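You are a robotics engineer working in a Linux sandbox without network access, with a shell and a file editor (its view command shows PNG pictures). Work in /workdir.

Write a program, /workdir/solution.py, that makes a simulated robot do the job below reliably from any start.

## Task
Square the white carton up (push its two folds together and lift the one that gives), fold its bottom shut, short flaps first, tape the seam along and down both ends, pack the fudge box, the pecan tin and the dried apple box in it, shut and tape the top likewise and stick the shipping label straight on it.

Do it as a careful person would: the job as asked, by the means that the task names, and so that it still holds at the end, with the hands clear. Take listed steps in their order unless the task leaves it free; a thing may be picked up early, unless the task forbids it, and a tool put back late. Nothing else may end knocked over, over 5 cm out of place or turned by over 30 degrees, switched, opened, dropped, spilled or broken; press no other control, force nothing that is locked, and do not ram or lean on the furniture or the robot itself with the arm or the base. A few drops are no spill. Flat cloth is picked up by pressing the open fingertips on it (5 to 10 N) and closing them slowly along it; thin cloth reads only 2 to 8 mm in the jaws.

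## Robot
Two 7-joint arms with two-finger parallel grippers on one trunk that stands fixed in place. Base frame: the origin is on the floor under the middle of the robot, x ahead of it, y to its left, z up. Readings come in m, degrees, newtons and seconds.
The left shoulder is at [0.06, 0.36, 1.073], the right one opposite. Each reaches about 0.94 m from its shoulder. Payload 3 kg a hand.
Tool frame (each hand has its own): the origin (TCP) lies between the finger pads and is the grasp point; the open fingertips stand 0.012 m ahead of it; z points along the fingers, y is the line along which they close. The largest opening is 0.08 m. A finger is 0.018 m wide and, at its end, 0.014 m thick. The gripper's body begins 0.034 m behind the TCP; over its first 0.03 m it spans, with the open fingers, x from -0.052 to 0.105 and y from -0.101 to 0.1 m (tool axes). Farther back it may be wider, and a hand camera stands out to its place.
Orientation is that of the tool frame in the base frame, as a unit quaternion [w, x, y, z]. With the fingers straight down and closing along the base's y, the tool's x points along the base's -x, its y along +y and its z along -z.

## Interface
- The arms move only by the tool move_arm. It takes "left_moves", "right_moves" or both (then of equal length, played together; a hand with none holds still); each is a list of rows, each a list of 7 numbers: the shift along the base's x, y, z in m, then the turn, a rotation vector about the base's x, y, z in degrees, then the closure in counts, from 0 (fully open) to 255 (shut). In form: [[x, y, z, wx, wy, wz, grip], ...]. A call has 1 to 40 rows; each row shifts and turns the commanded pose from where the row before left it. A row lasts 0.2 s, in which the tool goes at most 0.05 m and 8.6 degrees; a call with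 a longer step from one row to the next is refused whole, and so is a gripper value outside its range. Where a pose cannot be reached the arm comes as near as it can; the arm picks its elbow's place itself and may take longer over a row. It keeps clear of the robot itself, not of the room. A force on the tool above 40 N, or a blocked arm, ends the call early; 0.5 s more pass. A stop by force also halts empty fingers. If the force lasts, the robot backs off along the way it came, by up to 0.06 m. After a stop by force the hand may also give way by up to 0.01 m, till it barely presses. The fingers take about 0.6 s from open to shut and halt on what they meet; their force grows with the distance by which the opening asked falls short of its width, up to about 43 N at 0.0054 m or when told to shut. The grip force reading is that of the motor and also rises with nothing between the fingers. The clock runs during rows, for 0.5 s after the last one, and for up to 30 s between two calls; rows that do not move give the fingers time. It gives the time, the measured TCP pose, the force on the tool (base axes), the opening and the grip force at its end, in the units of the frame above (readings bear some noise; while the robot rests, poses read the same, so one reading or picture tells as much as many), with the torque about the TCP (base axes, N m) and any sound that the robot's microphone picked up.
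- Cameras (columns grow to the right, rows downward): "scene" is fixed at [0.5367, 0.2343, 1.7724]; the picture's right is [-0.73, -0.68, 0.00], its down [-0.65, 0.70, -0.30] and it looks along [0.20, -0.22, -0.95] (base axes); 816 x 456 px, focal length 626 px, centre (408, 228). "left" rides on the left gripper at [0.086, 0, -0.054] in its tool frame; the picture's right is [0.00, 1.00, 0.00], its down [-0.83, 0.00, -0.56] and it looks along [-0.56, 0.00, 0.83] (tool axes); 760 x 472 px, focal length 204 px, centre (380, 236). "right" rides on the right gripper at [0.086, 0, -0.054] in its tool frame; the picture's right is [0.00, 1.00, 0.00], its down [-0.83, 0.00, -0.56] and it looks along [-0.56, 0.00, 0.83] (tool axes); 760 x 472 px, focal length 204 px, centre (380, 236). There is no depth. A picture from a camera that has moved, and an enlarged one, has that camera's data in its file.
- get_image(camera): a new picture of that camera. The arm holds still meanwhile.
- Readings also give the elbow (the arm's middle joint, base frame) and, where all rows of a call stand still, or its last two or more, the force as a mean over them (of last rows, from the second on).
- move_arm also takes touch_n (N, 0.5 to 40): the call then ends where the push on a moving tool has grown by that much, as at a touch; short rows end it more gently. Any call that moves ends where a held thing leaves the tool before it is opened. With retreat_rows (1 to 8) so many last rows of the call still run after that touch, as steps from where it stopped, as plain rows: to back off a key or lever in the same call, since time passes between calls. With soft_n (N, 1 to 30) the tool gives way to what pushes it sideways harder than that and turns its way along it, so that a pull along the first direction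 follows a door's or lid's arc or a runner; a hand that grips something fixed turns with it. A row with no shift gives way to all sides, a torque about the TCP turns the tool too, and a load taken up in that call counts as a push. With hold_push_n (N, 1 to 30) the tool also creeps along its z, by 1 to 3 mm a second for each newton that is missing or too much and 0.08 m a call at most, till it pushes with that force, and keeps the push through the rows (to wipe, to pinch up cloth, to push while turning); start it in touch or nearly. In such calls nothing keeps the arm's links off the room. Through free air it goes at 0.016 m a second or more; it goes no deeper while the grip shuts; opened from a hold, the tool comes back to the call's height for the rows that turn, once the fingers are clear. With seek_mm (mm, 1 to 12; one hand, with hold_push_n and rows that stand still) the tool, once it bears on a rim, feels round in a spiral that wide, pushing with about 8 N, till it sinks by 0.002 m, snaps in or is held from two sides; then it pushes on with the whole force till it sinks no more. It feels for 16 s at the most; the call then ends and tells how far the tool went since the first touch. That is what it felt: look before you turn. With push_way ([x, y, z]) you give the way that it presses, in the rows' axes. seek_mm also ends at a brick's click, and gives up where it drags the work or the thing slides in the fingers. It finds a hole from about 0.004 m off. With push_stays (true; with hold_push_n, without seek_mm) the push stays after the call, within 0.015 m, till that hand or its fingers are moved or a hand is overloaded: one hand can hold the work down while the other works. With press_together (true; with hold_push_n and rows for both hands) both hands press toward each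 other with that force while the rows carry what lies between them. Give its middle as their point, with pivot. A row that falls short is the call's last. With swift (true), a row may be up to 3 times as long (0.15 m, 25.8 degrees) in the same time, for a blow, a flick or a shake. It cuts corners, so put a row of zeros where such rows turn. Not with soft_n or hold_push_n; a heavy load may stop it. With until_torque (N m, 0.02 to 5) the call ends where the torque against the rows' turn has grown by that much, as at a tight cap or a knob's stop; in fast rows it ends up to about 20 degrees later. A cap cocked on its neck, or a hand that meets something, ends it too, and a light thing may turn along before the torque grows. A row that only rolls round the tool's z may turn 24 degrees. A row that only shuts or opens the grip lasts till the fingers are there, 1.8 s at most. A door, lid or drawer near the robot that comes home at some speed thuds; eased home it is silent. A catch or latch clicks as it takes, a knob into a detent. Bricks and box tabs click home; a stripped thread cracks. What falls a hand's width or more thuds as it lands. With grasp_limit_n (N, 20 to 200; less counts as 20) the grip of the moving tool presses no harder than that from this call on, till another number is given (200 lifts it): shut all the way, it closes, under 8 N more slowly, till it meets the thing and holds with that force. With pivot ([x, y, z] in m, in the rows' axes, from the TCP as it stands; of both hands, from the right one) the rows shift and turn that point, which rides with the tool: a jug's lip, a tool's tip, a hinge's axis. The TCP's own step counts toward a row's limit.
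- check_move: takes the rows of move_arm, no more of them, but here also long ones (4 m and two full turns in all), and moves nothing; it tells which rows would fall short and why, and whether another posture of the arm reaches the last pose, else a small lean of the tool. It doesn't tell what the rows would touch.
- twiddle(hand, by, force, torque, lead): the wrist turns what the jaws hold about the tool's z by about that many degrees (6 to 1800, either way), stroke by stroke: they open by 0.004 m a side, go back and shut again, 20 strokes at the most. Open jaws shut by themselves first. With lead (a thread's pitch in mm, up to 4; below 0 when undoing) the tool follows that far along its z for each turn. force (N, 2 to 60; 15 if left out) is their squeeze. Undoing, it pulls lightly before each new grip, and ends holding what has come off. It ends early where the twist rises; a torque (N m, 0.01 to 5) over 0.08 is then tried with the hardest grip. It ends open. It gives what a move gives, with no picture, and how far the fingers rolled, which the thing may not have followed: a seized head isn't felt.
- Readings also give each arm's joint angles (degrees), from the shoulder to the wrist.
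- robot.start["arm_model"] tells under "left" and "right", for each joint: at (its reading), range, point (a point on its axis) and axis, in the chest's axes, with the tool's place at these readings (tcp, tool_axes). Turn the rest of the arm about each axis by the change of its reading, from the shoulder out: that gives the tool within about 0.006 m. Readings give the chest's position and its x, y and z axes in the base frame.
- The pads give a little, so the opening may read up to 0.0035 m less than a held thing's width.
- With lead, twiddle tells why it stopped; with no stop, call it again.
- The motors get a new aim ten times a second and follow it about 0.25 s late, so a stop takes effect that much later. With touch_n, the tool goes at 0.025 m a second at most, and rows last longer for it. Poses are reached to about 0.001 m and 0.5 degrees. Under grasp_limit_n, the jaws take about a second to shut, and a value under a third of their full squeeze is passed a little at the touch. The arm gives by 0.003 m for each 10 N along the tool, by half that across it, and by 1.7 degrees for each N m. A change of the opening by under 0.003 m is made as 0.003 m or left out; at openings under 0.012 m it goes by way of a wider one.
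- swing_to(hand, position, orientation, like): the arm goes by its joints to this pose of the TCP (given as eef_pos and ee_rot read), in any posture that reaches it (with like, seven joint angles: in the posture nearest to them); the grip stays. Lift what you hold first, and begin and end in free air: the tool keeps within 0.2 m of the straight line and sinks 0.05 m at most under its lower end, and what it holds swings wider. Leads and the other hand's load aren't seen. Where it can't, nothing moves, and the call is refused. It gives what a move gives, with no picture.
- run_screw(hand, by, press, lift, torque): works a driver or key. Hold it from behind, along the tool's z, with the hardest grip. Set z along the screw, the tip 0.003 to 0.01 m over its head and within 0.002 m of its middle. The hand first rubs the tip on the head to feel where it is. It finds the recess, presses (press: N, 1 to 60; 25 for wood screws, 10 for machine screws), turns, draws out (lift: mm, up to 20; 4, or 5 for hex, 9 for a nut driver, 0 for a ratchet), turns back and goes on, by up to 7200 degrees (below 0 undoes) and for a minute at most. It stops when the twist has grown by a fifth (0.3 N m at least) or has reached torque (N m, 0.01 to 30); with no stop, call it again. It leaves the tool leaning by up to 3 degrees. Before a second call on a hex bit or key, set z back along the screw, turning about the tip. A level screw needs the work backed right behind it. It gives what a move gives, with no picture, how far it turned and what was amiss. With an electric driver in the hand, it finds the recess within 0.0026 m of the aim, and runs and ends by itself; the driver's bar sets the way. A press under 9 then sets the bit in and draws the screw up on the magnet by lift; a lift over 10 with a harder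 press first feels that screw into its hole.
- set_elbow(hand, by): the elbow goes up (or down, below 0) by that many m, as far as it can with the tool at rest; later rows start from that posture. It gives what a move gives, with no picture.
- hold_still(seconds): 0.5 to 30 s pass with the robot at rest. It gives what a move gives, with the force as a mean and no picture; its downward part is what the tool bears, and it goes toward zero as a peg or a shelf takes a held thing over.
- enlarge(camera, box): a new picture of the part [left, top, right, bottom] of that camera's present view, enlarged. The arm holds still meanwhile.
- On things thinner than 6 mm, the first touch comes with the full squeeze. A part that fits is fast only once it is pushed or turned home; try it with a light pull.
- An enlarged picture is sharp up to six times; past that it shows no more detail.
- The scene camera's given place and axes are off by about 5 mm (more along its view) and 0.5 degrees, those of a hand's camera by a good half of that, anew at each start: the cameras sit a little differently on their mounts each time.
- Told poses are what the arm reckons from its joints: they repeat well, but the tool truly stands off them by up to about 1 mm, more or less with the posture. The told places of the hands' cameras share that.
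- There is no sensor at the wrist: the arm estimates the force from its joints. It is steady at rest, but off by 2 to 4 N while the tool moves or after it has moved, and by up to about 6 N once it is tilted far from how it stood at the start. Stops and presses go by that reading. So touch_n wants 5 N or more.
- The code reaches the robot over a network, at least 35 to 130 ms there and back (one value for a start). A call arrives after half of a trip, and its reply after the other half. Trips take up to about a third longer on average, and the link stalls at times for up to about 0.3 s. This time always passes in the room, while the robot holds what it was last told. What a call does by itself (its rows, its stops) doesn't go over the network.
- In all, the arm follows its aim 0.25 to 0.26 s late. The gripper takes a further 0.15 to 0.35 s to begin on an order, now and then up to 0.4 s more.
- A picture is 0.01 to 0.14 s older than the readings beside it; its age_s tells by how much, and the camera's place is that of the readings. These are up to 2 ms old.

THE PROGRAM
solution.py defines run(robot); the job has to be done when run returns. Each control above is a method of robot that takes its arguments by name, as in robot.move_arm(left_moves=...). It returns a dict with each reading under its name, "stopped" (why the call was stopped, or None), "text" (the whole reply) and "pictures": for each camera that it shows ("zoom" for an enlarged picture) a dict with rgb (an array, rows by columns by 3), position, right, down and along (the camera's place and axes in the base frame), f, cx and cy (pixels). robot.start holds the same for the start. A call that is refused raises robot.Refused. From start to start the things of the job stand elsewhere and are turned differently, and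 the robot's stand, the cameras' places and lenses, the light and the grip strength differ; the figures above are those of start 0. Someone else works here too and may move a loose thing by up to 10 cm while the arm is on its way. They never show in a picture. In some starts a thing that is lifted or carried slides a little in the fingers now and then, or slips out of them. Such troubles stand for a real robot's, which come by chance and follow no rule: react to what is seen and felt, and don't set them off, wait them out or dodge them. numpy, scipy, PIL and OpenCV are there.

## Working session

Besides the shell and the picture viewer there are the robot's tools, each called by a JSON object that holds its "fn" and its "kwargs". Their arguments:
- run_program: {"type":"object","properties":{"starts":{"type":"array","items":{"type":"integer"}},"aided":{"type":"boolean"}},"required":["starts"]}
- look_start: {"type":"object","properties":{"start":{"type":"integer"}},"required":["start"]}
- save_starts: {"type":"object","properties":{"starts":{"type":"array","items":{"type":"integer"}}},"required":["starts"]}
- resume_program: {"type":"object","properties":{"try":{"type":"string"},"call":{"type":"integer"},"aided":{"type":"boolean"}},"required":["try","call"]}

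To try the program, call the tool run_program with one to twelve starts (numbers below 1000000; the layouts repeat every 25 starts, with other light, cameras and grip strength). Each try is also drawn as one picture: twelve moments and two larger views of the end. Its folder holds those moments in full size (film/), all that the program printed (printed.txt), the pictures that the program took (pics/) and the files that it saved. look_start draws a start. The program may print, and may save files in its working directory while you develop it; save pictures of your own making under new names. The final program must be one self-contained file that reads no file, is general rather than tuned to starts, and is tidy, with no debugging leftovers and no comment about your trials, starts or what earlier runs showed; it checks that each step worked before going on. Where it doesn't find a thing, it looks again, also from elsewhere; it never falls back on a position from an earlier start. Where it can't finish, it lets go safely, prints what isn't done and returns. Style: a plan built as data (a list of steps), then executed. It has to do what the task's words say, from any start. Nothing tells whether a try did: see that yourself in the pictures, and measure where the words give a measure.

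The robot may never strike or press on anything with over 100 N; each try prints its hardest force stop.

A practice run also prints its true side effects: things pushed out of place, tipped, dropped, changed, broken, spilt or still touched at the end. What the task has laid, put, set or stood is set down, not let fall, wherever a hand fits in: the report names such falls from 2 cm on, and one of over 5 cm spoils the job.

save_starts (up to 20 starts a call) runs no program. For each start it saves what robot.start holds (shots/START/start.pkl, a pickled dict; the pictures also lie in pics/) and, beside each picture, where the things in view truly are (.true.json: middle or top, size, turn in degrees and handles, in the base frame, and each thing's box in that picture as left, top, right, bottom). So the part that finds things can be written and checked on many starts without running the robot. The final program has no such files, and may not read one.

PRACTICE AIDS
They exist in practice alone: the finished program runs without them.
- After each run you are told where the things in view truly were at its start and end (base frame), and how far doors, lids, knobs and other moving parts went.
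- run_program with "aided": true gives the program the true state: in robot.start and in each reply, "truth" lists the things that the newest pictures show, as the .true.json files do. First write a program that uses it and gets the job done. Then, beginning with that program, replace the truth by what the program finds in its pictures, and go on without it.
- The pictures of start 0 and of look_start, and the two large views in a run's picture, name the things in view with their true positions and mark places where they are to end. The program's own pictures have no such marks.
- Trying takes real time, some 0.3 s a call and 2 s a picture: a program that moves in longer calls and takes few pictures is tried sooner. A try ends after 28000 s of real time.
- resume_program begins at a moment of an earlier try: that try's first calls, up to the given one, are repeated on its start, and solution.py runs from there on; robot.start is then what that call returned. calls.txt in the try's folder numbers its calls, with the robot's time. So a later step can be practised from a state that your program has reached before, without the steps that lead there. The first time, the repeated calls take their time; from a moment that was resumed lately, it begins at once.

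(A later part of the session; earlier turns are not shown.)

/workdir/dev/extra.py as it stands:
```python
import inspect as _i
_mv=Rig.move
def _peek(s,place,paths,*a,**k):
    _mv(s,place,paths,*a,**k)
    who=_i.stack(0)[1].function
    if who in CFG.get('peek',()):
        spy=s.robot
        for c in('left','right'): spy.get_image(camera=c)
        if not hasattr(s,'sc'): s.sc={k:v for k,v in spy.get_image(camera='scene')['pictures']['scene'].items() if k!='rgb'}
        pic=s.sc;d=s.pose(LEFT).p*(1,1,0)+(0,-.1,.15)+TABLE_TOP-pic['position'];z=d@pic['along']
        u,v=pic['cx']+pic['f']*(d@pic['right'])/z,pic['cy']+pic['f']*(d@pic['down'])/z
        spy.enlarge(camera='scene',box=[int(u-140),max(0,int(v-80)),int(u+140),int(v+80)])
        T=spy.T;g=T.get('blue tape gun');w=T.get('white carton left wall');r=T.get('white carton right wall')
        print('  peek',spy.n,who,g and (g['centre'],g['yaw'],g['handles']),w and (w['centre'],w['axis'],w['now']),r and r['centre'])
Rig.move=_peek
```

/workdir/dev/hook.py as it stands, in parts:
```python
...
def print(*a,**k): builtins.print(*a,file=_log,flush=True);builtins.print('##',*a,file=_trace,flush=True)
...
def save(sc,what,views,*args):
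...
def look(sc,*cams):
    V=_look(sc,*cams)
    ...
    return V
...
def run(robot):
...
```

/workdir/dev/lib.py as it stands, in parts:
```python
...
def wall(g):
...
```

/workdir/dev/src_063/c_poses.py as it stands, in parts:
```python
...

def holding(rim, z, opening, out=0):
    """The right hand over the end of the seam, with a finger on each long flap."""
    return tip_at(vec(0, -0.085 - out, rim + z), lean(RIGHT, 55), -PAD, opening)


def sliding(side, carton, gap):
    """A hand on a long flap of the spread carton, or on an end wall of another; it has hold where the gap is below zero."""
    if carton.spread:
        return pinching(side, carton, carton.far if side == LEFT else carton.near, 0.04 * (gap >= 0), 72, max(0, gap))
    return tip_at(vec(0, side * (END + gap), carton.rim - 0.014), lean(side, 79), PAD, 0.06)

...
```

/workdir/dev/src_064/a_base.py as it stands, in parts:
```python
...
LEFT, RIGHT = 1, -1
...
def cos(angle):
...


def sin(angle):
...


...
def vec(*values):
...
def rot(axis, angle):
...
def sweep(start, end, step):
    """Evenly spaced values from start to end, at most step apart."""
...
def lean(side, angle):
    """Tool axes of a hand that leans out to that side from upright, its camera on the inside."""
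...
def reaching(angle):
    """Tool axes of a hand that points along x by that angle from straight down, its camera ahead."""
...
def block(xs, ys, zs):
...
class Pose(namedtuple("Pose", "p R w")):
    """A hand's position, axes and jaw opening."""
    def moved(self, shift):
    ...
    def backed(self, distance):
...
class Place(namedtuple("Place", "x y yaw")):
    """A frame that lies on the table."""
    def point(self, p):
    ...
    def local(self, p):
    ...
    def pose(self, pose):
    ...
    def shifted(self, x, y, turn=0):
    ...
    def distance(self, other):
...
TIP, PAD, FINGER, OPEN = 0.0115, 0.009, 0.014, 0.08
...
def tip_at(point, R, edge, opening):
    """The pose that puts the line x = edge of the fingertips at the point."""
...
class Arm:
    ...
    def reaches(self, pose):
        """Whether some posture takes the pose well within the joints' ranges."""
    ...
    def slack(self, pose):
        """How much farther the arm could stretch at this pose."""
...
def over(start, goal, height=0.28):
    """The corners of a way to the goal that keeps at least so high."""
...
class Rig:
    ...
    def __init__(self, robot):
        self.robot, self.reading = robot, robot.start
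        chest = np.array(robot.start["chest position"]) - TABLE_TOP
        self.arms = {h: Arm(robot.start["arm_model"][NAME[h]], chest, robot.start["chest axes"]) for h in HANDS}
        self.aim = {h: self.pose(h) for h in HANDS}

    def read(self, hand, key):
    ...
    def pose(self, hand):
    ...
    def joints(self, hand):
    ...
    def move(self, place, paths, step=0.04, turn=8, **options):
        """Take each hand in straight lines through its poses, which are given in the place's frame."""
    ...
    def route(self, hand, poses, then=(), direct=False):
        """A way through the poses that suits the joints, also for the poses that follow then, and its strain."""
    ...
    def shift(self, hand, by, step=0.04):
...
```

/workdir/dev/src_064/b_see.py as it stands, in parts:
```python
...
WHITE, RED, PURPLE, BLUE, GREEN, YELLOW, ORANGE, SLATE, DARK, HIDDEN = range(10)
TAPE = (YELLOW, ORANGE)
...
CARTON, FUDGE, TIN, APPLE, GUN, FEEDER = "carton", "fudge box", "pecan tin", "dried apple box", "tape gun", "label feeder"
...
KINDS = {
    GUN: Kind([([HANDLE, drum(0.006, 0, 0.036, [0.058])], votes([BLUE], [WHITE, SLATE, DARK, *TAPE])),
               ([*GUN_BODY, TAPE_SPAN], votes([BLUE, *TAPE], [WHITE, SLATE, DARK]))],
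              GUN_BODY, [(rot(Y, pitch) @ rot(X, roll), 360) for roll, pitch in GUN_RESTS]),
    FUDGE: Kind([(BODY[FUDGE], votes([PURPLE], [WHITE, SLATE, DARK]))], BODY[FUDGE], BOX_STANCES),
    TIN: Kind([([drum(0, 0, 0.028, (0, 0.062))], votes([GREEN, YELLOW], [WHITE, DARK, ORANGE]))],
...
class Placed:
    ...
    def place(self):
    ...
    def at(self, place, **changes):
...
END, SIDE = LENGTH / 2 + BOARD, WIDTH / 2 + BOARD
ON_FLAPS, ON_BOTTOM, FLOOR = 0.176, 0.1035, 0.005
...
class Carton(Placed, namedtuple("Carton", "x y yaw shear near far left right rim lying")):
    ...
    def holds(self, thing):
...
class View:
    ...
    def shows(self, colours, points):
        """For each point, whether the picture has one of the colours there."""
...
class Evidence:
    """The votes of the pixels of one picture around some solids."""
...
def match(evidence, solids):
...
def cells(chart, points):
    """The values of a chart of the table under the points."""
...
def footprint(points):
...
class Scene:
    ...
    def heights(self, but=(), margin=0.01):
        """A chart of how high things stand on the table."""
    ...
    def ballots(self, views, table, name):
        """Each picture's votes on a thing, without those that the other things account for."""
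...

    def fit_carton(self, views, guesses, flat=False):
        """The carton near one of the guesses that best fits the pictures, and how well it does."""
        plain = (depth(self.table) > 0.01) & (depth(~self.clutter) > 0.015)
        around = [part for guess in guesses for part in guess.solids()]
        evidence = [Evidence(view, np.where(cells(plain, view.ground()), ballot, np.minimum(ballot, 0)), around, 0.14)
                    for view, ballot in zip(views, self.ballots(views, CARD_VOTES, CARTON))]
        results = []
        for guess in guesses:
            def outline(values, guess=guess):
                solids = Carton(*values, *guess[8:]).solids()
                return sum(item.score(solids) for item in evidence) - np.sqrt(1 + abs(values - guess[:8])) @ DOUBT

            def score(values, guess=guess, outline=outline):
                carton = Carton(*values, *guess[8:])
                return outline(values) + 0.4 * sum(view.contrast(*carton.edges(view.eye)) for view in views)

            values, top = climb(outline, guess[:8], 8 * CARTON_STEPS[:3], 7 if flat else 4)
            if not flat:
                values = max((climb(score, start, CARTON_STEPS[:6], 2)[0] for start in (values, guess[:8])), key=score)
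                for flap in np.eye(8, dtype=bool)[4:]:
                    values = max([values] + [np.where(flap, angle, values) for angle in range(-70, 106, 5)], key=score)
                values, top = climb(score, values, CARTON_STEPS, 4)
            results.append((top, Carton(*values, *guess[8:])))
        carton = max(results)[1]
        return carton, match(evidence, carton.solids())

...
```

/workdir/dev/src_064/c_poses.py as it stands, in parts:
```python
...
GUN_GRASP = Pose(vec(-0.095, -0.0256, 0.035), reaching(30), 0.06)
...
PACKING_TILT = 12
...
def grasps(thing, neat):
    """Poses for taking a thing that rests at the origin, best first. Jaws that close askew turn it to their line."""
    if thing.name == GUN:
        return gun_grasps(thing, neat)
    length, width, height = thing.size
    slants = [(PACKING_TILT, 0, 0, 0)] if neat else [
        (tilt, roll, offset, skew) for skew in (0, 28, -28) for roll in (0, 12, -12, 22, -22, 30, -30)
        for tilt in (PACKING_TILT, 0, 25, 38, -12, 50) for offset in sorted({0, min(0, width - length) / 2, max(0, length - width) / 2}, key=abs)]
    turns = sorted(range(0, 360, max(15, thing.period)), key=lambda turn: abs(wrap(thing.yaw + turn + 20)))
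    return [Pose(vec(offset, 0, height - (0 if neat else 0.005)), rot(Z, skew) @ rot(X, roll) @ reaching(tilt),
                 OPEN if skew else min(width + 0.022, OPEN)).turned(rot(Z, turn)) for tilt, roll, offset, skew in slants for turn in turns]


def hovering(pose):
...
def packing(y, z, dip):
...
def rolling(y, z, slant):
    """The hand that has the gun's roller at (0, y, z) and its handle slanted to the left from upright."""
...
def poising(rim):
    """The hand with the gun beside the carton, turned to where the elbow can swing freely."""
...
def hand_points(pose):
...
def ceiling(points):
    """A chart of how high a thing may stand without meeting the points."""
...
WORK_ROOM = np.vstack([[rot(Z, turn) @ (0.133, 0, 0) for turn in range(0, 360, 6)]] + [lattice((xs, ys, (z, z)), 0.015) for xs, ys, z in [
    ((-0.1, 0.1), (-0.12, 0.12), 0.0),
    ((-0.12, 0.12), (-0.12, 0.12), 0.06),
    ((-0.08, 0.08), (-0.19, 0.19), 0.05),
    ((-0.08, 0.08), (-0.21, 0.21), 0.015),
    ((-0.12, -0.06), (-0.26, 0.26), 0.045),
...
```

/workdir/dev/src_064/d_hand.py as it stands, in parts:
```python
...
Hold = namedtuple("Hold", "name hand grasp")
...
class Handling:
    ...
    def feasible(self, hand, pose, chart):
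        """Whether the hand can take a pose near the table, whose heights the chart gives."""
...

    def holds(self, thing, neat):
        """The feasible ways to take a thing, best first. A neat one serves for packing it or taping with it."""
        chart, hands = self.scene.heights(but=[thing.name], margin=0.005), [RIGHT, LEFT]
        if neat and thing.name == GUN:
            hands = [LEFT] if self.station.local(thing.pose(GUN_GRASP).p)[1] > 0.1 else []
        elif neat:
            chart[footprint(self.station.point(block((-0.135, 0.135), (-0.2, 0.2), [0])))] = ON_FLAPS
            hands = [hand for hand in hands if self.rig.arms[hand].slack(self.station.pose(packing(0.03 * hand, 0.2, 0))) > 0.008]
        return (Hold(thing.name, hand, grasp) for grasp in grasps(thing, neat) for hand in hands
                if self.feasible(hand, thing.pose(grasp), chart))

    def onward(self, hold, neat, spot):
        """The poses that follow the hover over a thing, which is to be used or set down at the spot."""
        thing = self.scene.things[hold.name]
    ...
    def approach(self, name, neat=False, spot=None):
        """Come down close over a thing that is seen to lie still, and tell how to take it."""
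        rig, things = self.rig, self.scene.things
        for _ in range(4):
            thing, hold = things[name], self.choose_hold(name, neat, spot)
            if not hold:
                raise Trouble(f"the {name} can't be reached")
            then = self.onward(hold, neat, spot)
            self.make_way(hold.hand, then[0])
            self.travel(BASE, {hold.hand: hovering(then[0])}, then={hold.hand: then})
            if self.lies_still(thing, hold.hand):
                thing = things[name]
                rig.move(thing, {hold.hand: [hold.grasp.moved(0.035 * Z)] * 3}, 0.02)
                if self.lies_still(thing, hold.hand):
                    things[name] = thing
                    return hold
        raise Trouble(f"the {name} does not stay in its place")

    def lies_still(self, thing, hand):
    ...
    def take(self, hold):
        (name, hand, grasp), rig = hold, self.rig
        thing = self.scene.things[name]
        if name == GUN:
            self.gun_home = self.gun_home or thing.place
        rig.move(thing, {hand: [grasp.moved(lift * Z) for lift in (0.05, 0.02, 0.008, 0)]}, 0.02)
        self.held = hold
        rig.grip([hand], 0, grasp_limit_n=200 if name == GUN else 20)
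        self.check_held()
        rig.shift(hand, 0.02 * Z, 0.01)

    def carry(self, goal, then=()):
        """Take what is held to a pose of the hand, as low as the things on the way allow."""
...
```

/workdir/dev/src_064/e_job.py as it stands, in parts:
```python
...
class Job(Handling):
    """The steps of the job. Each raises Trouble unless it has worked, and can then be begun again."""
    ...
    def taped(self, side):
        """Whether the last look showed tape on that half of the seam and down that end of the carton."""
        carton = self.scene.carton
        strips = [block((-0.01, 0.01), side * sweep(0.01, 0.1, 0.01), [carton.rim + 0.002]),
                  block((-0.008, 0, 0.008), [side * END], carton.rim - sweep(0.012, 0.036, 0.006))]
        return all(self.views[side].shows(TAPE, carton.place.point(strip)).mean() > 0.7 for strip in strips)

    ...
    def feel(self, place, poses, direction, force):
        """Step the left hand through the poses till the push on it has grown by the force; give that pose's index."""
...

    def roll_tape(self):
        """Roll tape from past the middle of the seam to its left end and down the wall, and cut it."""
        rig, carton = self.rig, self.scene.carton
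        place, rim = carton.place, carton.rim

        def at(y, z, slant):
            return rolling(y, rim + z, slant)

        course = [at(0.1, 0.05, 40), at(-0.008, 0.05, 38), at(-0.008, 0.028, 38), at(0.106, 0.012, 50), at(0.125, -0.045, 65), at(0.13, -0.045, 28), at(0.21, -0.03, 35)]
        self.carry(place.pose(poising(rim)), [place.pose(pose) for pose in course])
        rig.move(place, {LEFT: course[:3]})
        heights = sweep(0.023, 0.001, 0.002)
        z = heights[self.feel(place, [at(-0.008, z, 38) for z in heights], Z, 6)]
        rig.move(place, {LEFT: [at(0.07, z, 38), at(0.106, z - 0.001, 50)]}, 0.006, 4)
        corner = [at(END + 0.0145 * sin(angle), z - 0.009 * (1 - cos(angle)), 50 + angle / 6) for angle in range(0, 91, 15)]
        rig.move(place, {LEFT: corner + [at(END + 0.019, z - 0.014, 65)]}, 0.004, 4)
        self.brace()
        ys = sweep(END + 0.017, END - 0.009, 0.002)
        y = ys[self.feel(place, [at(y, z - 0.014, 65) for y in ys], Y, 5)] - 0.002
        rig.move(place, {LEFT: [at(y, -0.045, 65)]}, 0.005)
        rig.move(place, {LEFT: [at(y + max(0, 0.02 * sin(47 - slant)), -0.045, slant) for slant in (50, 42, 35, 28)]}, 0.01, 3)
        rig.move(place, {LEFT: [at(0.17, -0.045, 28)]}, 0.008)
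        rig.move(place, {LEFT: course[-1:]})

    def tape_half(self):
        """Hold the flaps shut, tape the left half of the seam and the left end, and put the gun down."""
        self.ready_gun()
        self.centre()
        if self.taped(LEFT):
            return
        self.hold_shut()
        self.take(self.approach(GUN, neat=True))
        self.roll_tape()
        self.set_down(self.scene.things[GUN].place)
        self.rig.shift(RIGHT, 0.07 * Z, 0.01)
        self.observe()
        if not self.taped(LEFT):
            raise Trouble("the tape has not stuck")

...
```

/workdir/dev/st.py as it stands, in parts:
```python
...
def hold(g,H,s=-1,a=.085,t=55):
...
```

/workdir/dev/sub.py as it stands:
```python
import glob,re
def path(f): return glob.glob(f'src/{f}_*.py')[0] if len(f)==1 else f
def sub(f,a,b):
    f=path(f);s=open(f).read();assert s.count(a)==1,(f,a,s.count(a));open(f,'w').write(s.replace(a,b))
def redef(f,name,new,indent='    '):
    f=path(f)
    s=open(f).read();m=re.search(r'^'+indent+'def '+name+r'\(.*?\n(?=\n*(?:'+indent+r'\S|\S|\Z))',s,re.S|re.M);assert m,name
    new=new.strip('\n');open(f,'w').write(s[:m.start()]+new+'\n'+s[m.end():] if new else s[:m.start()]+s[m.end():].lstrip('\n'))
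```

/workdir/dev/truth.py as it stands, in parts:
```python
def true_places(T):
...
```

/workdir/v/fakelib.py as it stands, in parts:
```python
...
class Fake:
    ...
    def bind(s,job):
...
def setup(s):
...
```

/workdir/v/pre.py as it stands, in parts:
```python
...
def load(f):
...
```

```bash
cd /workdir && cat > v/low.py <<'E'
exec(open('v/pre.py').read())
import re
cv2.setNumThreads(1);out={}
for d in sorted(glob.glob('runs/064*')):
    for n in re.findall(r'^(\d+) \d+s mo approach',open(d+'/trace.txt').read(),re.M):
        f=glob.glob(f'{d}/see_{int(n)+1:03d}_*')+glob.glob(f'{d}/see_{int(n)+2:03d}_*')
        step,sc,V,a,T=load(f[0]);name=a[0];th=sc.things[name];P=true_places(T).get(name)
        solids,table=KINDS[name].layers[0];parts=th.solids(solids);B=sc.ballots(V,table,name)
        def q(t): 
            parts=t.solids(solids);return match([Evidence(v,b,parts,.02) for v,b in zip(V,B)],parts)
        m=q(th);dist=P.distance(th)
        if dist>.008 or m.contra>.12: print(f[0][5:-3],round(dist*1000),np.round(m,2))
        else: out.setdefault(name,[]).append([*m,*[q(th.at(th.place.shifted(*s))).contra for s in((.02,0),(-.02,0),(0,.012),(0,-.012))]])
for k,o in out.items(): print(k,len(o));print(np.percentile(o,[0,50,100],axis=0).round(2))
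E
timeout 570 python3 - < v/low.py
```

```text
064_start20/see_035_tape 4 [0.74 0.16 0.  ]
064_start6/see_023_dried 58 [0.08 0.89 0.17]
064_start7/see_338_dried 52 [0.11 0.86 0.14]
064_start8/see_170_tape 9 [0.83 0.06 0.02]
064_start8/see_348_pecan 58 [0.11 0.88 0.2 ]
064_start9/see_484_tape 10 [0.73 0.17 0.01]
064_start9/see_511_tape 9 [0.75 0.15 0.  ]
064_start9/see_526_tape 7 [0.78 0.12 0.  ]
064_start9/see_532_tape 8 [0.76 0.14 0.  ]
064_start9/see_568_tape 8 [0.8 0.1 0. ]
064_start9/see_574_tape 9 [0.75 0.15 0.01]
064_start9/see_589_tape 9 [0.73 0.17 0.01]
tape gun 99
[[0.78 0.   0.   0.   0.   0.04 0.09]
 [0.85 0.02 0.   0.02 0.04 0.18 0.14]
 [0.89 0.11 0.01 0.07 0.16 0.48 0.54]]
fudge box 20
[[0.6  0.   0.   0.01 0.01 0.15 0.1 ]
 [0.62 0.01 0.   0.24 0.12 0.22 0.23]
 [0.7  0.03 0.   0.32 0.27 0.26 0.25]]
pecan tin 22
[[0.68 0.02 0.   0.22 0.03 0.06 0.2 ]
 [0.79 0.03 0.   0.36 0.21 0.25 0.26]
 [0.9  0.07 0.   0.42 0.39 0.27 0.27]]
dried apple box 18
[[0.46 0.01 0.   0.17 0.01 0.24 0.22]
 [0.53 0.03 0.   0.26 0.16 0.25 0.25]
 [0.55 0.04 0.   0.28 0.26 0.27 0.27]]
```

```bash
cd /workdir && cat v/fakelib.py fake.sh; ls v/*.py | tr '\n' ' '
```

```text
import inspect,glob,pickle,os,time,traceback
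exec(compile(''.join(open(f).read() for f in sorted(glob.glob('src/*.py'))),'sol','exec'))
from PIL import Image
np.set_printoptions(precision=3,suppress=True,linewidth=170)
L=pickle.load(open('dev/layouts.pkl','rb'));VERB=os.environ.get('V');L[11][0][GUN]=(.9,.56,-20);L[11][3][(GRID[...,1]>.46)&(GRID[...,0]<1.05)]=0
class Fake:
    class Refused(Exception): pass
    def __init__(s,S): s.start=S;s.t=0;s.calls=0;s.pics=0;s.notes={};s.pts=[]
    def bind(s,job):
        s.job=job;s.q={h:job.rig.joints(h) for h in HANDS};s.aim=dict(job.rig.aim)
    def note(s,k,v,extra=''):
        if k not in s.notes: s.notes[k]=[0,extra,'<'.join(f'{x.function}:{x.lineno-x.frame.f_code.co_firstlineno}' for x in inspect.stack(0) if hasattr(Job,x.function) and x.function!='travel')]
        s.notes[k][0]=max(s.notes[k][0],round(float(v),3))
    def reply(s):
        r={'stopped':None}
        for h in HANDS:
            a=s.aim[h];n=NAME[h];r.update({n+'_eef_pos':a.p+TABLE_TOP,n+'_ee_rot':np.roll(Rotation.from_matrix(a.R).as_quat(),1),n+'_gripper_width':a.w,n+'_joint angles':s.q[h],n+'_mean force':[0,0,0]})
        return r
    def check(s,chart):
        P={}
        for h in HANDS:
            a=s.aim[h];J=s.job.rig.arms[h].forward(s.q[h])[2];ball=np.vstack([np.eye(3),-np.eye(3)])
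            P[h]=np.vstack([hand_points(a),J[5]+ball*.055,(J[5]*.7+J[3]*.3)+ball*.06]);p=P[h]
            pen=(cells(chart,p)-p[:,2])*cells(s.job.scene.table,p)
            if pen.max()>.002 and not(pen[:len(HAND_POINTS)].max()<=.002 and pen[-12:].max()<=.002): s.note('hit'+NAME[h][0],pen.max(),p[pen.argmax()])
            if s.rec: s.pts.append(s.job.station.local(p[p[:,2]<.1]))
        d=np.linalg.norm(P[1][::5,None]-P[-1][::5],axis=2).min()
        if d<.012: s.note('hands',.012-d)
    def move_arm(s,left_moves=None,right_moves=None,**kw):
        s.calls+=1;chart=s.job.scene.heights(but=['carton']+[GUN]*s.gun+list(s.job.held or ())[:1],margin=0)
        for i in range(len(left_moves or right_moves)):
            for h,rows in((LEFT,left_moves),(RIGHT,right_moves)):
                if not rows: continue
                r=np.array(rows[i]);assert np.linalg.norm(r[:3])<=.05 and np.linalg.norm(r[3:6])<=8.6
                a=s.aim[h];a=s.aim[h]=Pose(a.p+r[:3],Rotation.from_rotvec(r[3:6],degrees=True).as_matrix()@a.R,.08*(1-r[6]/255))
                q,miss=s.job.rig.arms[h].solve(a,s.q[h],40)
                if abs(q-s.q[h]).max()>35: s.note('jump'+NAME[h][0],abs(q-s.q[h]).max(),I(q))
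                s.q[h]=q
                if miss>.002: s.note('miss'+NAME[h][0],miss,I(q)+f' {s.job.rig.arms[h].slack(a):.3f}')
            s.t+=.2
            if i%2==0: s.check(chart)
        s.check(chart);s.t+=.5;return s.reply()
    def swing_to(s,hand,position,orientation,like):
        h=LEFT if hand=='left' else RIGHT;s.aim[h]=a=Pose(np.array(position)-TABLE_TOP,Rotation.from_quat(np.roll(orientation,-1)).as_matrix(),s.aim[h].w)
        q,miss=s.job.rig.arms[h].solve(a,like,100);s.t+=6;s.note('sw'+hand[0],abs(q-s.q[h]).max().round(),I(q))
        if VERB: print('    swing',hand,s.q[h].round(),q.round())
        s.q[h]=q
        if miss>.002: s.note('swing',miss,q.round())
        return s.reply()
def look(self,*c): self.rig.robot.pics+=len(c);return [type("V",(),{"shows":lambda *a:np.zeros(1)})()]
Scene.look=look;Scene.seek=lambda *a,**k:True
Scene.fit_carton=lambda self,v,g,*a,**k:(g[0],Match(1,0,0))
Job.check_held=lambda s:None;Job.pinch=lambda s,*h:s.rig.grip(h,0)
Job.taped=lambda s,side:s.tp[side]
Job.labelled=lambda s:s.tp.get(0,s.now=="press_label") or s.tp.update({0:True})
_rt=Job.roll_tape
def rt(s): _rt(s);s.tp[LEFT]=True
Job.roll_tape=rt
_ob=Job.observe
def ob(s,*g,**k):
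    if s.now=='spin': s.tp[RIGHT]=True
    if s.now in('stand_up','clear_table') and g: g=g[-1:]
    if s.now=='lay_down': g=s.outcomes
    return _ob(s,*g,**k)
Job.observe=ob
def feel(self,place,poses,d,f): self.rig.move(place,{LEFT:poses[:6]});return 5
Job.feel=feel
if os.path.exists('dev/fake_more.py'): exec(open('dev/fake_more.py').read())

def setup(s):
    places,carton,table,clutter,S=L[s];f=Fake(S);job=Job(f);f.bind(job);sc=job.scene
    sc.things={k:Thing.flat(k,Place(*v)) for k,v in places.items()};sc.carton=Carton(*carton);sc.carton=sc.carton if sc.carton.shear<90 else sc.carton._replace(shear=2,yaw=sc.carton.yaw-180)
    sc.table=table;sc.clutter=clutter;f.rec=0;f.gun=0;job.now='';next(job.lookouts());job.station=job.choose_station();return job,f,sc
def I(v): return '['+' '.join(f'{x:.0f}' for x in v)+']'
def upto(job,a,b):
    f=job.rig.robot
    for i,st in list(enumerate(PLAN))[a:b]:
        f.notes={};n=job.now=st.action.__name__;job.tp={1:False,-1:False};f.gun=n=='tape_half';st.action(job,*st.arguments)
#!/bin/bash
export OMP_NUM_THREADS=1 OPENBLAS_NUM_THREADS=1
L=${1:-range(25)}
S="list($L)[::2]" timeout 570 python3 -u - < v/fake.py > v/o1.txt 2>&1 &
O=v/b.png S="list($L)[1::2]" timeout 570 python3 -u - < v/fake.py > v/o2.txt 2>&1; wait; cat v/o1.txt v/o2.txt | grep -vE "(return_gun|clear_table) \[[^{]*$" | cut -c1-200
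v/arm.py v/col.py v/crop.py v/fake.py v/fakelib.py v/fitall.py v/geo.py v/gunall.py v/h.py v/ik.py v/k1.py v/k2.py v/lab.py v/lab2.py v/low.py v/mklay.py v/pre.py v/rep.py v/seekall.py v/show.py v/t1.py v/t2.py v/tape.py v/taped.py 
```

```bash
cd /workdir && cat >> v/fakelib.py <<'E'
import zlib,base64
def rich(x):
    if isinstance(x,tuple) and x and isinstance(x[0],str) and x[0][0]=='@': return globals()[x[0][1:]](*x[1])
    if isinstance(x,dict): return {k:rich(v) for k,v in x.items()}
    return x
def resume(run,ck):
    r,s=run.split('_');n,S,st=pickle.load(open(f'runs/{int(r):03d}_start{s}/ck_{ck}.pkl','rb'));f=Fake(S);job=Job(f)
    J,Sc,R=map(rich,pickle.loads(zlib.decompress(base64.b64decode(st))));vars(job).update(J);vars(job.scene).update(Sc);vars(job.rig).update(R)
    f.bind(job);f.rec=0;f.gun=0;job.now='';job.tp={1:False,-1:False};return job,f,job.scene
def chartpic(job,extra=()):
    sc=job.scene;h=sc.heights(margin=0);im=np.dstack([sc.table*90+(h>0)*100,np.clip(h*1400,0,255),np.clip(h*1400,0,255)+(ceiling(job.station.point(WORK_ROOM))<.06)*(h==0)*120]).astype(np.uint8)
    for p in extra: im[footprint(p)]=(0,255,0)
    return cv2.resize(np.ascontiguousarray(im[::-1,::-1]),None,fx=2,fy=2,interpolation=0)
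E
cat > v/t3.py <<'E'
exec(open('v/fakelib.py').read())
job,f,sc=resume('64_3',6)
Image.fromarray(chartpic(job)).save('v/a.png');print(job.station,sc.things[GUN])
room=job.station.point(WORK_ROOM)
for k,h in enumerate(islice(job.holds(sc.things[GUN],False),30)):
    then=job.onward(h,False,None);st=job.rig.route(h.hand,over(job.rig.aim[h.hand],hovering(then[0])),then)[1]
    print(k,h.hand,h.grasp.p,h.grasp.R[:,2],h.grasp.R[:,0],round(st,1))
h=job.approach(GUN);print(h.hand,job.rig.joints(h.hand))
E
python3 - < v/t3.py
```

```text
Place(x=np.float64(0.6550000000000005), y=np.float64(0.130000000000001), yaw=0) Thing(x=np.float64(0.5731250000000003), y=np.float64(0.29000000000000115), yaw=np.float64(11.8125), lift=np.float64(0.0), roll=np.float64(0.0), pitch=np.float64(0.0), stance=0, name='tape gun')
0 -1 [-0.08  -0.026  0.035] [ 0.139 -0.    -0.99 ] [-0.99   0.    -0.139] 0
1 1 [-0.08  -0.026  0.035] [ 0.139 -0.    -0.99 ] [-0.99   0.    -0.139] 1.1
2 -1 [-0.08  -0.026  0.035] [ 0.5    0.    -0.866] [0.866 0.    0.5  ] 0
3 1 [-0.08  -0.026  0.035] [ 0.5    0.    -0.866] [0.866 0.    0.5  ] 2.2
4 -1 [-0.08  -0.026  0.035] [ 0.087  0.    -0.996] [0.996 0.    0.087] 0
5 1 [-0.08  -0.026  0.035] [ 0.087  0.    -0.996] [0.996 0.    0.087] 0.3
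6 -1 [-0.115 -0.026  0.035] [ 0.139 -0.    -0.99 ] [-0.99   0.    -0.139] 0
7 1 [-0.115 -0.026  0.035] [ 0.139 -0.    -0.99 ] [-0.99   0.    -0.139] 0.7
8 -1 [-0.115 -0.026  0.035] [ 0.5    0.    -0.866] [0.866 0.    0.5  ] 0
9 1 [-0.115 -0.026  0.035] [ 0.5    0.    -0.866] [0.866 0.    0.5  ] 2.2
10 -1 [-0.115 -0.026  0.035] [ 0.087  0.    -0.996] [0.996 0.    0.087] 0
11 1 [-0.115 -0.026  0.035] [ 0.087  0.    -0.996] [0.996 0.    0.087] 0.8
12 -1 [-0.155 -0.026  0.035] [ 0.139 -0.    -0.99 ] [-0.99   0.    -0.139] 0
13 1 [-0.155 -0.026  0.035] [ 0.139 -0.    -0.99 ] [-0.99   0.    -0.139] 0.3
14 -1 [-0.155 -0.026  0.035] [-0.342  0.    -0.94 ] [-0.94   0.     0.342] 0
15 1 [-0.155 -0.026  0.035] [-0.342  0.    -0.94 ] [-0.94   0.     0.342] 0
16 -1 [-0.155 -0.026  0.035] [ 0.5    0.    -0.866] [0.866 0.    0.5  ] 0
17 1 [-0.155 -0.026  0.035] [ 0.5    0.    -0.866] [0.866 0.    0.5  ] 6.7
18 -1 [-0.155 -0.026  0.035] [ 0.087  0.    -0.996] [0.996 0.    0.087] 0
19 1 [-0.155 -0.026  0.035] [ 0.087  0.    -0.996] [0.996 0.    0.087] 1.3
20 -1 [-0.08  -0.026  0.035] [ 0.139  0.206 -0.969] [-0.99   0.029 -0.136] 0
21 1 [-0.08  -0.026  0.035] [ 0.139  0.206 -0.969] [-0.99   0.029 -0.136] 0
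22 -1 [-0.115 -0.026  0.035] [ 0.139  0.206 -0.969] [-0.99   0.029 -0.136] 0
23 1 [-0.115 -0.026  0.035] [ 0.139  0.206 -0.969] [-0.99   0.029 -0.136] 0
24 -1 [-0.115 -0.026  0.035] [ 0.5    0.18  -0.847] [ 0.866 -0.104  0.489] 0
25 1 [-0.115 -0.026  0.035] [ 0.5    0.18  -0.847] [ 0.866 -0.104  0.489] 0.7
26 -1 [-0.155 -0.026  0.035] [ 0.139  0.206 -0.969] [-0.99   0.029 -0.136] 0
27 1 [-0.155 -0.026  0.035] [ 0.139  0.206 -0.969] [-0.99   0.029 -0.136] 0
28 -1 [-0.155 -0.026  0.035] [-0.342  0.195 -0.919] [-0.94  -0.071  0.335] 0
29 1 [-0.155 -0.026  0.035] [-0.342  0.195 -0.919] [-0.94  -0.071  0.335] 0
-1 [ 48.42   52.918   8.538  78.78  -17.587  43.882  53.642]
```

```bash
cd /workdir && cat > v/t3.py <<'E'
exec(open('v/fakelib.py').read())
job,f,sc=setup(2)
Image.fromarray(chartpic(job)).save('v/a.png');print(job.station,[(k,np.array(t[:3])) for k,t in sc.things.items()],job.rig.arms[RIGHT].shoulder)
t=sc.things[APPLE];arm=job.rig.arms[RIGHT];chart=sc.heights(but=[APPLE],margin=.005)
G=sorted(grasps(t,False),key=lambda g:-arm.slack(t.pose(g)))
for g in G[:400:20]:
    p=t.pose(g);P=hand_points(p);print(g.p,p.R[:,2],round(arm.slack(p),3),round((P[:,2]-cells(chart,P)).min(),3),arm.reaches(p))
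for s in range(25):
    job,f,sc=setup(s);print(s,[round(t.place.distance(job.rig.arms[RIGHT].shoulder),2) for k,t in sc.things.items() if k!=GUN],round(sc.things[GUN].place.distance(job.rig.arms[LEFT].shoulder),2),end=' | ')
E
python3 - < v/t3.py; ls shots | tr '\n' ' '
```

```text
Place(x=np.float64(0.6150000000000004), y=np.float64(0.17000000000000104), yaw=0) [('fudge box', array([   0.629,   -0.02 , -164.   ])), ('pecan tin', array([ 0.693, -0.165, 56.   ])), ('dried apple box', array([  0.901,  -0.071, 101.   ])), ('label feeder', array([ 0.82 ,  0.047, 26.   ])), ('tape gun', array([ 0.634,  0.636, -2.25 ]))] [ 0.06  -0.36   0.333]
[-0.018  0.     0.035] [ 0.557  0.474 -0.682] 0.007 -0.005 True
[-0.018  0.     0.035] [ 0.528  0.056 -0.847] -0.004 -0.003 False
[0.    0.    0.035] [ 0.491  0.095 -0.866] -0.009 -0.003 False
[-0.018  0.     0.035] [ 0.52  -0.111 -0.847] -0.012 -0.024 False
[ 0.018 -0.     0.035] [ 0.732 -0.393 -0.557] -0.018 -0.056 False
[-0.018  0.     0.035] [ 0.368  0.071 -0.927] -0.022 0.006 False
[0.018 0.    0.035] [ 0.478 -0.146 -0.866] -0.026 -0.059 False
[-0.018  0.     0.035] [ 0.412 -0.21  -0.887] -0.032 0.01 False
[0.    0.    0.035] [ 0.358 -0.11  -0.927] -0.036 -0.037 False
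[-0.018  0.     0.035] [ 0.407 -0.342 -0.847] -0.042 -0.024 False
[0.    0.    0.035] [ 0.16   0.243 -0.957] -0.047 0.012 False
[-0.018  0.     0.035] [ 0.162  0.131 -0.978] -0.05 0.008 False
[-0.018  0.     0.035] [ 0.29  -0.306 -0.907] -0.057 -0.009 False
[-0.018  0.     0.035] [ 0.061  0.199 -0.978] -0.064 0.022 False
[-0.018  0.     0.035] [ 0.266 -0.379 -0.887] -0.067 0.011 False
[0.018 0.    0.035] [-0.081  0.726 -0.682] -0.078 -0.005 False
[0.    0.    0.035] [ 0.134 -0.258 -0.957] -0.083 -0.03 False
[-0.018  0.     0.035] [ 0.  0. -1.] -0.086 0.012 False
[0.018 0.    0.035] [ 0.  0. -1.] -0.091 0.012 False
[-0.018  0.     0.035] [-0.134  0.258 -0.957] -0.099 0.011 False
0 [0.57, 0.65, 0.64, 0.77] 0.72 | 1 [0.59, 0.76, 0.56, 0.73] 0.88 | 2 [0.66, 0.66, 0.89, 0.86] 0.64 | 3 [0.67, 0.65, 0.57, 0.76] 0.8 | 4 [0.59, 0.75, 0.51, 0.78] 0.81 | 5 [0.56, 0.76, 0.54, 0.75] 0.78 | 6 [0.69, 0.75, 0.8, 0.89] 0.73 | 7 [0.7, 1.01, 0.66, 0.84] 0.74 | 8 [0.74, 0.63, 0.61, 0.75] 0.83 | 9 [0.55, 0.75, 0.64, 0.8] 0.74 | 10 [0.58, 0.74, 0.54, 0.72] 0.88 | 11 [0.67, 0.89, 0.72, 0.89] 0.86 | 12 [0.63, 0.45, 0.58, 0.76] 0.9 | 13 [0.67, 0.77, 0.63, 0.88] 0.85 | 14 [0.65, 0.56, 0.5, 0.72] 0.71 | 15 [0.62, 0.78, 0.55, 0.71] 0.79 | 16 [0.67, 0.87, 0.7, 0.87] 0.84 | 17 [0.62, 0.71, 0.61, 0.87] 0.68 | 18 [0.84, 0.84, 0.7, 0.94] 0.7 | 19 [0.63, 0.75, 0.74, 0.86] 0.78 | 20 [0.72, 0.81, 0.68, 0.83] 0.81 | 21 [0.64, 0.57, 0.72, 0.8] 0.73 | 22 [0.63, 0.6, 0.75, 0.8] 0.77 | 23 [0.47, 0.52, 0.6, 0.64] 0.79 | 24 [0.65, 0.59, 0.71, 0.84] 0.8 | 0 1 10 11 112 12 13 137 14 15 16 162 17 18 19 2 20 21 22 23 24 25 26 27 3 37 4 5 6 62 7 8 87 9 
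```

```bash
cd /workdir && cat > v/t3.py <<'E'
exec(open('v/fakelib.py').read())
job,f,sc=setup(2)
t=sc.things[APPLE];arm=job.rig.arms[RIGHT];chart=sc.heights(but=[APPLE],margin=.005)
for skew in(-28,-36,-45):
  for off in(-.0175,-.028):
    o=[]
    for tilt in(38,50,62):
      for roll in(0,12,-12,22,-22):
        g=Pose(vec(off,0,.035),rot(Z,skew)@rot(X,roll)@reaching(tilt),OPEN);p=t.pose(g);P=hand_points(p)
        if (P[:,2]-cells(chart,P)).min()>.003: o.append((round(arm.slack(p),3),round(arm.slack(hovering(p)),3),tilt,roll,arm.reaches(p)))
    print(skew,off,[tuple(map(float,x)) for x in sorted(o)[-3:]])
print(sc.things[APPLE].place.distance(job.rig.arms[LEFT].shoulder))
E
python3 - < v/t3.py; ls shots/2 shots/27/*; python3 - <<'E'
import json,glob
for s in(2,27):
    for f in glob.glob(f'/workdir/shots/{s}/pics/*scene.true.json'):
        T=json.load(open(f));T=T if isinstance(T,list) else T.get('things',T)
        print(s,[(t['name'],t['centre'][:2],t['yaw']) for t in T if 'carton' not in t['name']])
E
```

```text
-28 -0.0175 [(-0.013, 0.01, 62.0, -12.0, 0.0), (-0.012, 0.005, 38.0, -12.0, 0.0), (-0.01, 0.01, 50.0, -12.0, 0.0)]
-28 -0.028 [(-0.013, 0.01, 62.0, -12.0, 0.0), (-0.012, 0.005, 38.0, -12.0, 0.0), (-0.01, 0.01, 50.0, -12.0, 0.0)]
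-36 -0.0175 [(-0.005, 0.013, 38.0, -12.0, 0.0), (-0.001, 0.021, 50.0, -12.0, 0.0), (-0.001, 0.023, 62.0, -12.0, 0.0)]
-36 -0.028 [(-0.004, 0.014, 38.0, -12.0, 0.0), (-0.001, 0.024, 62.0, -12.0, 0.0), (-0.0, 0.021, 50.0, -12.0, 0.0)]
-45 -0.0175 [(0.002, 0.027, 62.0, 0.0, 0.0), (0.006, 0.03, 50.0, -12.0, 1.0), (0.007, 0.033, 62.0, -12.0, 1.0)]
-45 -0.028 [(0.002, 0.027, 62.0, 0.0, 0.0), (0.007, 0.03, 50.0, -12.0, 1.0), (0.008, 0.034, 62.0, -12.0, 1.0)]
0.9450979896285888
shots/27/start.pkl

shots/2:
pics
start.pkl

shots/27/pics:
000_left.json
000_left.png
000_left.true.json
000_right.json
000_right.png
000_right.true.json
000_scene.json
000_scene.png
000_scene.true.json
2 [('fudge box', [0.629, -0.02], -164.0), ('pecan tin', [0.693, -0.165], 56.0), ('dried apple box', [0.901, -0.071], 11.0), ('shipping label', [0.82, 0.047], -64.0)]
27 [('fudge box', [0.629, -0.02], -164.0), ('pecan tin', [0.693, -0.165], 56.0), ('dried apple box', [0.901, -0.071], 11.0), ('shipping label', [0.82, 0.047], -64.0), ('blue tape gun', [0.6, 0.641], 4.0)]
```

View /workdir/shots/2/pics/000_scene.png

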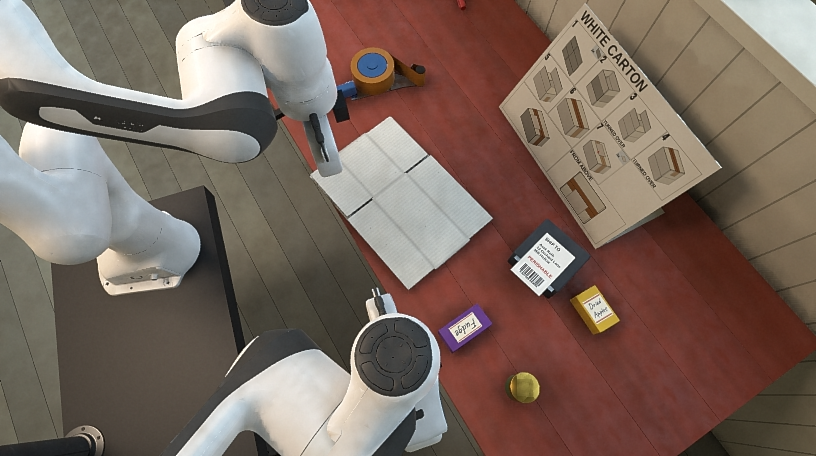

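```bash
cd /workdir && python3 - <<'E'
import pickle,glob,numpy as np
print(np.ptp([pickle.load(open(f,'rb'))['chest position'] for f in glob.glob('shots/*/start.pkl')],axis=0))
exec(open('dev/sub.py').read())
# low look
sub('b','''    def fit_carton(self''','''    def confirms(self, name, views):
        """Whether the pictures bear out that a thing lies as noted."""
        solids, table = KINDS[name].layers[0]
        parts = self.things[name].solids(solids)
        return match([Evidence(view, ballot, parts, 0.02) for view, ballot in zip(views, self.ballots(views, table, name))], parts).contra < 0.2

    def fit_carton(self''')
sub('d','''                thing = things[name]
                rig.move(thing, {hold.hand: [hold.grasp.moved(0.035 * Z)] * 3}, 0.02)
                if self.lies_still(thing, hold.hand):
                    things[name] = thing
                    return hold
''','''                rig.move(things[name], {hold.hand: [hold.grasp.backed(0.025).moved(0.01 * Z)] * 3}, 0.02)
                if self.scene.confirms(name, self.scene.look(hold.hand)):
                    return hold
''')
sub('d',"[grasp.moved(lift * Z) for lift in (0.05, 0.02, 0.008, 0)]}, 0.02)","[grasp.backed(0.025), grasp]}, 0.007)")
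sub('c','''        (tilt, roll, offset, skew) for skew in (0, 28, -28) for roll in (0, 12, -12, 22, -22, 30, -30)
        for tilt in (PACKING_TILT, 0, 25, 38, -12, 50) for offset in sorted({0, min(0, width - length) / 2, max(0, length - width) / 2}, key=abs)]
''','''        *product((0, 28, -28), (0, 12, -12, 22, -22, 30, -30), (PACKING_TILT, 0, 25, 38, -12, 50), sorted({0, -spare, spare}, key=abs)),
        *product((40, -40, 47, -47), (0, 12, -12), (50, 60), [-spare])]
''')
sub('c','''    slants = [(PACKING_TILT, 0, 0, 0)]''','''    spare = max(0, length - width) / 2
    slants = [(0, 0, PACKING_TILT, 0)]''')
sub('c',"for tilt, roll, offset, skew in slants","for skew, roll, tilt, offset in slants")
# holds
redef('d','holds','''
    def holds(self, thing, neat):
        """The feasible ways to take a thing, best first. A neat one serves for packing it or taping with it."""
        teams, barred = [[LEFT], [RIGHT]] if thing.name == GUN else [[RIGHT, LEFT]], 0
        if neat and thing.name == GUN:
            teams = [[LEFT]] if self.station.local(thing.pose(GUN_GRASP).p)[1] > 0.1 else []
        elif neat:
            barred = ON_FLAPS * footprint(self.station.point(block((-0.135, 0.135), (-0.2, 0.2), [0])))
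            teams = [[hand for hand in teams[0] if self.rig.arms[hand].slack(self.station.pose(packing(0.03 * hand, 0.2, 0))) > 0.008]]
        charts = [np.maximum(self.scene.heights([thing.name], margin), barred) for margin in (0.015, 0.005)[not neat:]]
        return (Hold(thing.name, hand, grasp) for hands, chart, grasp in product(teams, charts, grasps(thing, neat)) for hand in hands
                if self.feasible(hand, thing.pose(grasp), chart))
''')
# taped colours
sub('e',"self.views[side].shows(TAPE, carton.place.point(strip))","self.views[side].shows((*TAPE, RED), carton.place.point(strip))")
E
grep -n "size\[1\]\|check_held" src/*.py
```

```text
[0.0005 0.0004 0.0005]
src/d_hand.py:199:    def check_held(self):
src/d_hand.py:201:        if abs(self.rig.opening(hand) - (np.ptp(HANDLE[:, 1]) if name == GUN else self.scene.things[name].size[1])) > 0.018:
src/d_hand.py:213:        self.check_held()
src/d_hand.py:228:        self.check_held()
src/d_hand.py:231:        self.check_held()
src/e_job.py:395:        loose = down.jaws(packed.size[1] + 0.012)
```

```bash
cd /workdir && python3 - <<'E'
exec(open('dev/sub.py').read())
redef('c','holding','''
def holding(rim, z, opening, out=0):
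    """The right hand over the end of the seam, with a finger on each long flap."""
    return tip_at(vec(0, -0.085 - out, rim + z), lean(RIGHT, 55), -PAD, opening)


def backing(carton, z, gap=0.003):
    """The right fingertips behind the end wall."""
    return Place(0, -END - gap, carton.shear - 90).pose(tip_at((carton.rim + z) * Z, lean(RIGHT, 55), PAD, 0.07))
''','')
redef('e','brace','')
redef('e','roll_tape','''
    def roll_tape(self):
        """Roll tape from past the middle of the seam to its left end and, against the right hand, down the wall; then cut it."""
        rig, carton = self.rig, self.scene.carton
        place, rim = carton.place, carton.rim

        def at(y, z, slant):
            return Place(0, y, (carton.shear - 90) * (y > END + 0.01 or z < 0.002)).pose(rolling(0, rim + z, slant))

        course = [at(0.1, 0.05, 40), at(-0.008, 0.05, 38), at(-0.008, 0.028, 38), at(0.106, 0.012, 50),
                  at(0.125, -0.045, 65), at(0.13, -0.045, 28), at(0.21, -0.03, 35)]
        self.carry(place.pose(poising(rim)), [place.pose(pose) for pose in course])
        rig.move(place, {LEFT: course[:3]})
        heights = sweep(0.023, 0.003, 0.002)
        z = heights[self.feel(place, [at(-0.008, z, 38) for z in heights], Z, 6)]
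        rig.move(place, {LEFT: [at(0.07, z, 38), at(0.106, z - 0.001, 50)]}, 0.006, 4)
        rig.move(place, {RIGHT: [holding(rim, 0.012, 0.03), backing(carton, 0.027, 0.014), backing(carton, -0.012, 0.014), backing(carton, -0.012)]}, 0.012)
        corner = [at(END + 0.0145 * sin(angle), z - 0.009 * (1 - cos(angle)), 50 + angle / 6) for angle in range(0, 91, 15)]
        rig.move(place, {LEFT: corner}, 0.004, 4)
        ys = sweep(END + 0.015, END - 0.013, 0.002)
        y = ys[self.feel(place, [at(y, z - 0.015, 65) for y in ys], Y, 5.5)] - 0.002
        rig.move(place, {LEFT: [at(y, -0.045, 65)], RIGHT: [backing(carton, -0.04)]}, 0.005)
        rig.move(place, {LEFT: [at(y + max(0, 0.02 * sin(47 - slant)), -0.045, slant) for slant in (50, 42, 35, 28)],
                         RIGHT: [backing(carton, z) for z in (-0.036, -0.03, -0.025)]}, 0.01, 3)
        rig.move(place, {LEFT: [at(0.17, -0.045, 28)], RIGHT: [backing(carton, -0.025, 0.025)]}, 0.008)
        rig.move(place, {LEFT: course[-1:], RIGHT: [backing(carton, 0.06, 0.03)]})
''')
sub('e',"        self.rig.shift(RIGHT, 0.07 * Z, 0.01)\n","")
sub('c',"    ((-0.08, 0.08), (-0.19, 0.19), 0.05),\n","    ((-0.1, 0.1), (-0.19, 0.19), 0.05),\n")
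E
python3 mk.py truth=0 tol=15 first=5 last=8 run=64 s=3 zoom=0 cap=450 "peek=('roll_tape',)" extra
```

```text
resume 064_start3 call 96
```

```bash
cd /workdir && python3 - <<'E'
exec(open('dev/sub.py').read())
sub('e','''        def at(y, z, slant):
            return Place(0, y, (carton.shear - 90) * (y > END + 0.01 or z < 0.002)).pose(rolling(0, rim + z, slant))
''','''        def at(y, z, slant):
            on_wall = y > END + 0.008 or z < 0
            return Place(0, y, on_wall * (carton.shear - 90)).pose(rolling(0, rim + z, slant))
''')
sub('e',"[at(y, z - 0.015, 65) for y in ys]","[at(y, -0.003, 65) for y in ys]")
E
python3 mk.py truth=0 tol=15 first=5 last=8 run=64 s=3 zoom=0 cap=450 "peek=('roll_tape',)" extra
```

```text
resume 064_start3 call 96
```

{"fn": "resume_program", "kwargs": {"try": "064_start3", "call": 96, "aided": true}}

```text
start 3: the program ran to its end; ended at 452 s after 178 calls; force stops 0; side effects: none; picture: runs/066_start3/film.png
truly, at the start (base frame, m): fudge box middle [0.703, -0.184, 0.758], turned -90.0 degrees; white carton inside top [0.608, 0.314, 0.818], turned -81.0 degrees; pecan tin middle [0.62, -0.035, 0.771], turned -77.0 degrees; dried apple box middle [0.596, -0.154, 0.76], turned 66.0 degrees; shipping label middle [0.79, -0.132, 0.815], turned -90.0 degrees; white carton left bottom flap middle [0.563, 0.342, 0.748], turned to 0.0 degrees (shut 90.0, open 0.0); white carton front bottom flap middle [0.565, 0.307, 0.742], turned to 0.0 degrees (shut 90.0, open 0.0); white carton left wall middle [0.647, 0.355, 0.748], turned to 2.0 degrees (shut 90.0, open 0.0); white carton back bottom flap middle [0.587, 0.159, 0.751], turned to 0.0 degrees (shut 90.0, open 0.0); white carton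 back wall middle [0.675, 0.172, 0.751], turned to 178.0 degrees (shut 90.0, open 0.0); white carton left top flap middle [0.731, 0.368, 0.748], turned to 0.0 degrees (shut 90.0, open 0.0); white carton front top flap middle [0.74, 0.333, 0.742], turned to 0.0 degrees (shut 90.0, open 0.0); white carton right bottom flap middle [0.596, 0.125, 0.744], turned to -0.0 degrees (shut 90.0, open 0.0); white carton back top flap middle [0.763, 0.185, 0.751], turned to 0.0 degrees (shut 90.0, open 0.0); label feeder middle [0.816, -0.132, 0.777], turned -90.0 degrees; leaflet middle [0.983, 0.249, 0.873], turned -78.0 degrees
truly, at the end (base frame, m): white carton middle [0.738, 0.134, 0.866], turned 94.0 degrees; fudge box middle [0.838, -0.29, 0.758], turned -60.0 degrees; white carton inside top [0.662, 0.128, 0.911], turned 94.0 degrees; pecan tin middle [0.6, -0.271, 0.771], turned -77.0 degrees; dried apple box middle [0.719, -0.334, 0.76], turned 66.0 degrees; shipping label middle [0.79, -0.132, 0.815], turned -90.0 degrees; white carton right bottom flap middle [0.655, 0.205, 0.913], turned to 90.0 degrees (shut 90.0, open 0.0); white carton right wall middle [0.654, 0.243, 0.866], turned to 87.4 degrees (shut 90.0, open 0.0); white carton left bottom flap middle [0.668, 0.058, 0.913], turned to 90.0 degrees (shut 90.0, open 0.0); white carton left wall middle [0.669, 0.02, 0.866], turned to 87.4 degrees (shut 90.0, open 0.0); white carton front bottom flap middle [0.7, 0.131, 0.917], turned to 90.3 degrees (shut 90.0, open 0.0); white carton back bottom flap middle [0.623, 0.132, 0.917], turned to 90.3 degrees (shut 90.0, open 0.0); white carton right top flap middle [0.654, 0.243, 0.782], turned to 0.1 degrees (shut 90.0, open 0.0); white carton back wall middle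 [0.585, 0.13, 0.866], turned to 92.6 degrees (shut 90.0, open 0.0); white carton left top flap middle [0.669, 0.02, 0.782], turned to -0.1 degrees (shut 90.0, open 0.0); label feeder middle [0.816, -0.132, 0.777], turned -90.0 degrees
truly, parts that move: white carton left bottom flap turns from 90 (shut) to 0 (open) degrees: 0 at the start, 0 to 92.6 on the way, 90 at the end; white carton front bottom flap turns from 90 (shut) to 0 (open) degrees: 0 at the start, -1.2 to 90.3 on the way, 90.3 at the end; white carton left wall turns from 90 (shut) to 0 (open) degrees: 2 at the start, 2 to 87.7 on the way, 87.4 at the end; white carton back bottom flap turns from 90 (shut) to 0 (open) degrees: 0 at the start, -1.3 to 90.3 on the way, 90.3 at the end; white carton back wall turns from 90 (shut) to 0 (open) degrees: 178 at the start, 92.3 to 178 on the way, 92.6 at the end; white carton left top flap turns from 90 (shut) to 0 (open) degrees: 0 at the start, -0.1 to 0 on the way, -0.1 at the end; white carton front top flap turns from 90 (shut) to 0 (open) degrees: 0 at the start, 0 to 1.3 on the way, 0.9 at the end; white carton right bottom flap turns from 90 (shut) to 0 (open) degrees: -0 at the start, -0 to 92.1 on the way, 90 at the end
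```

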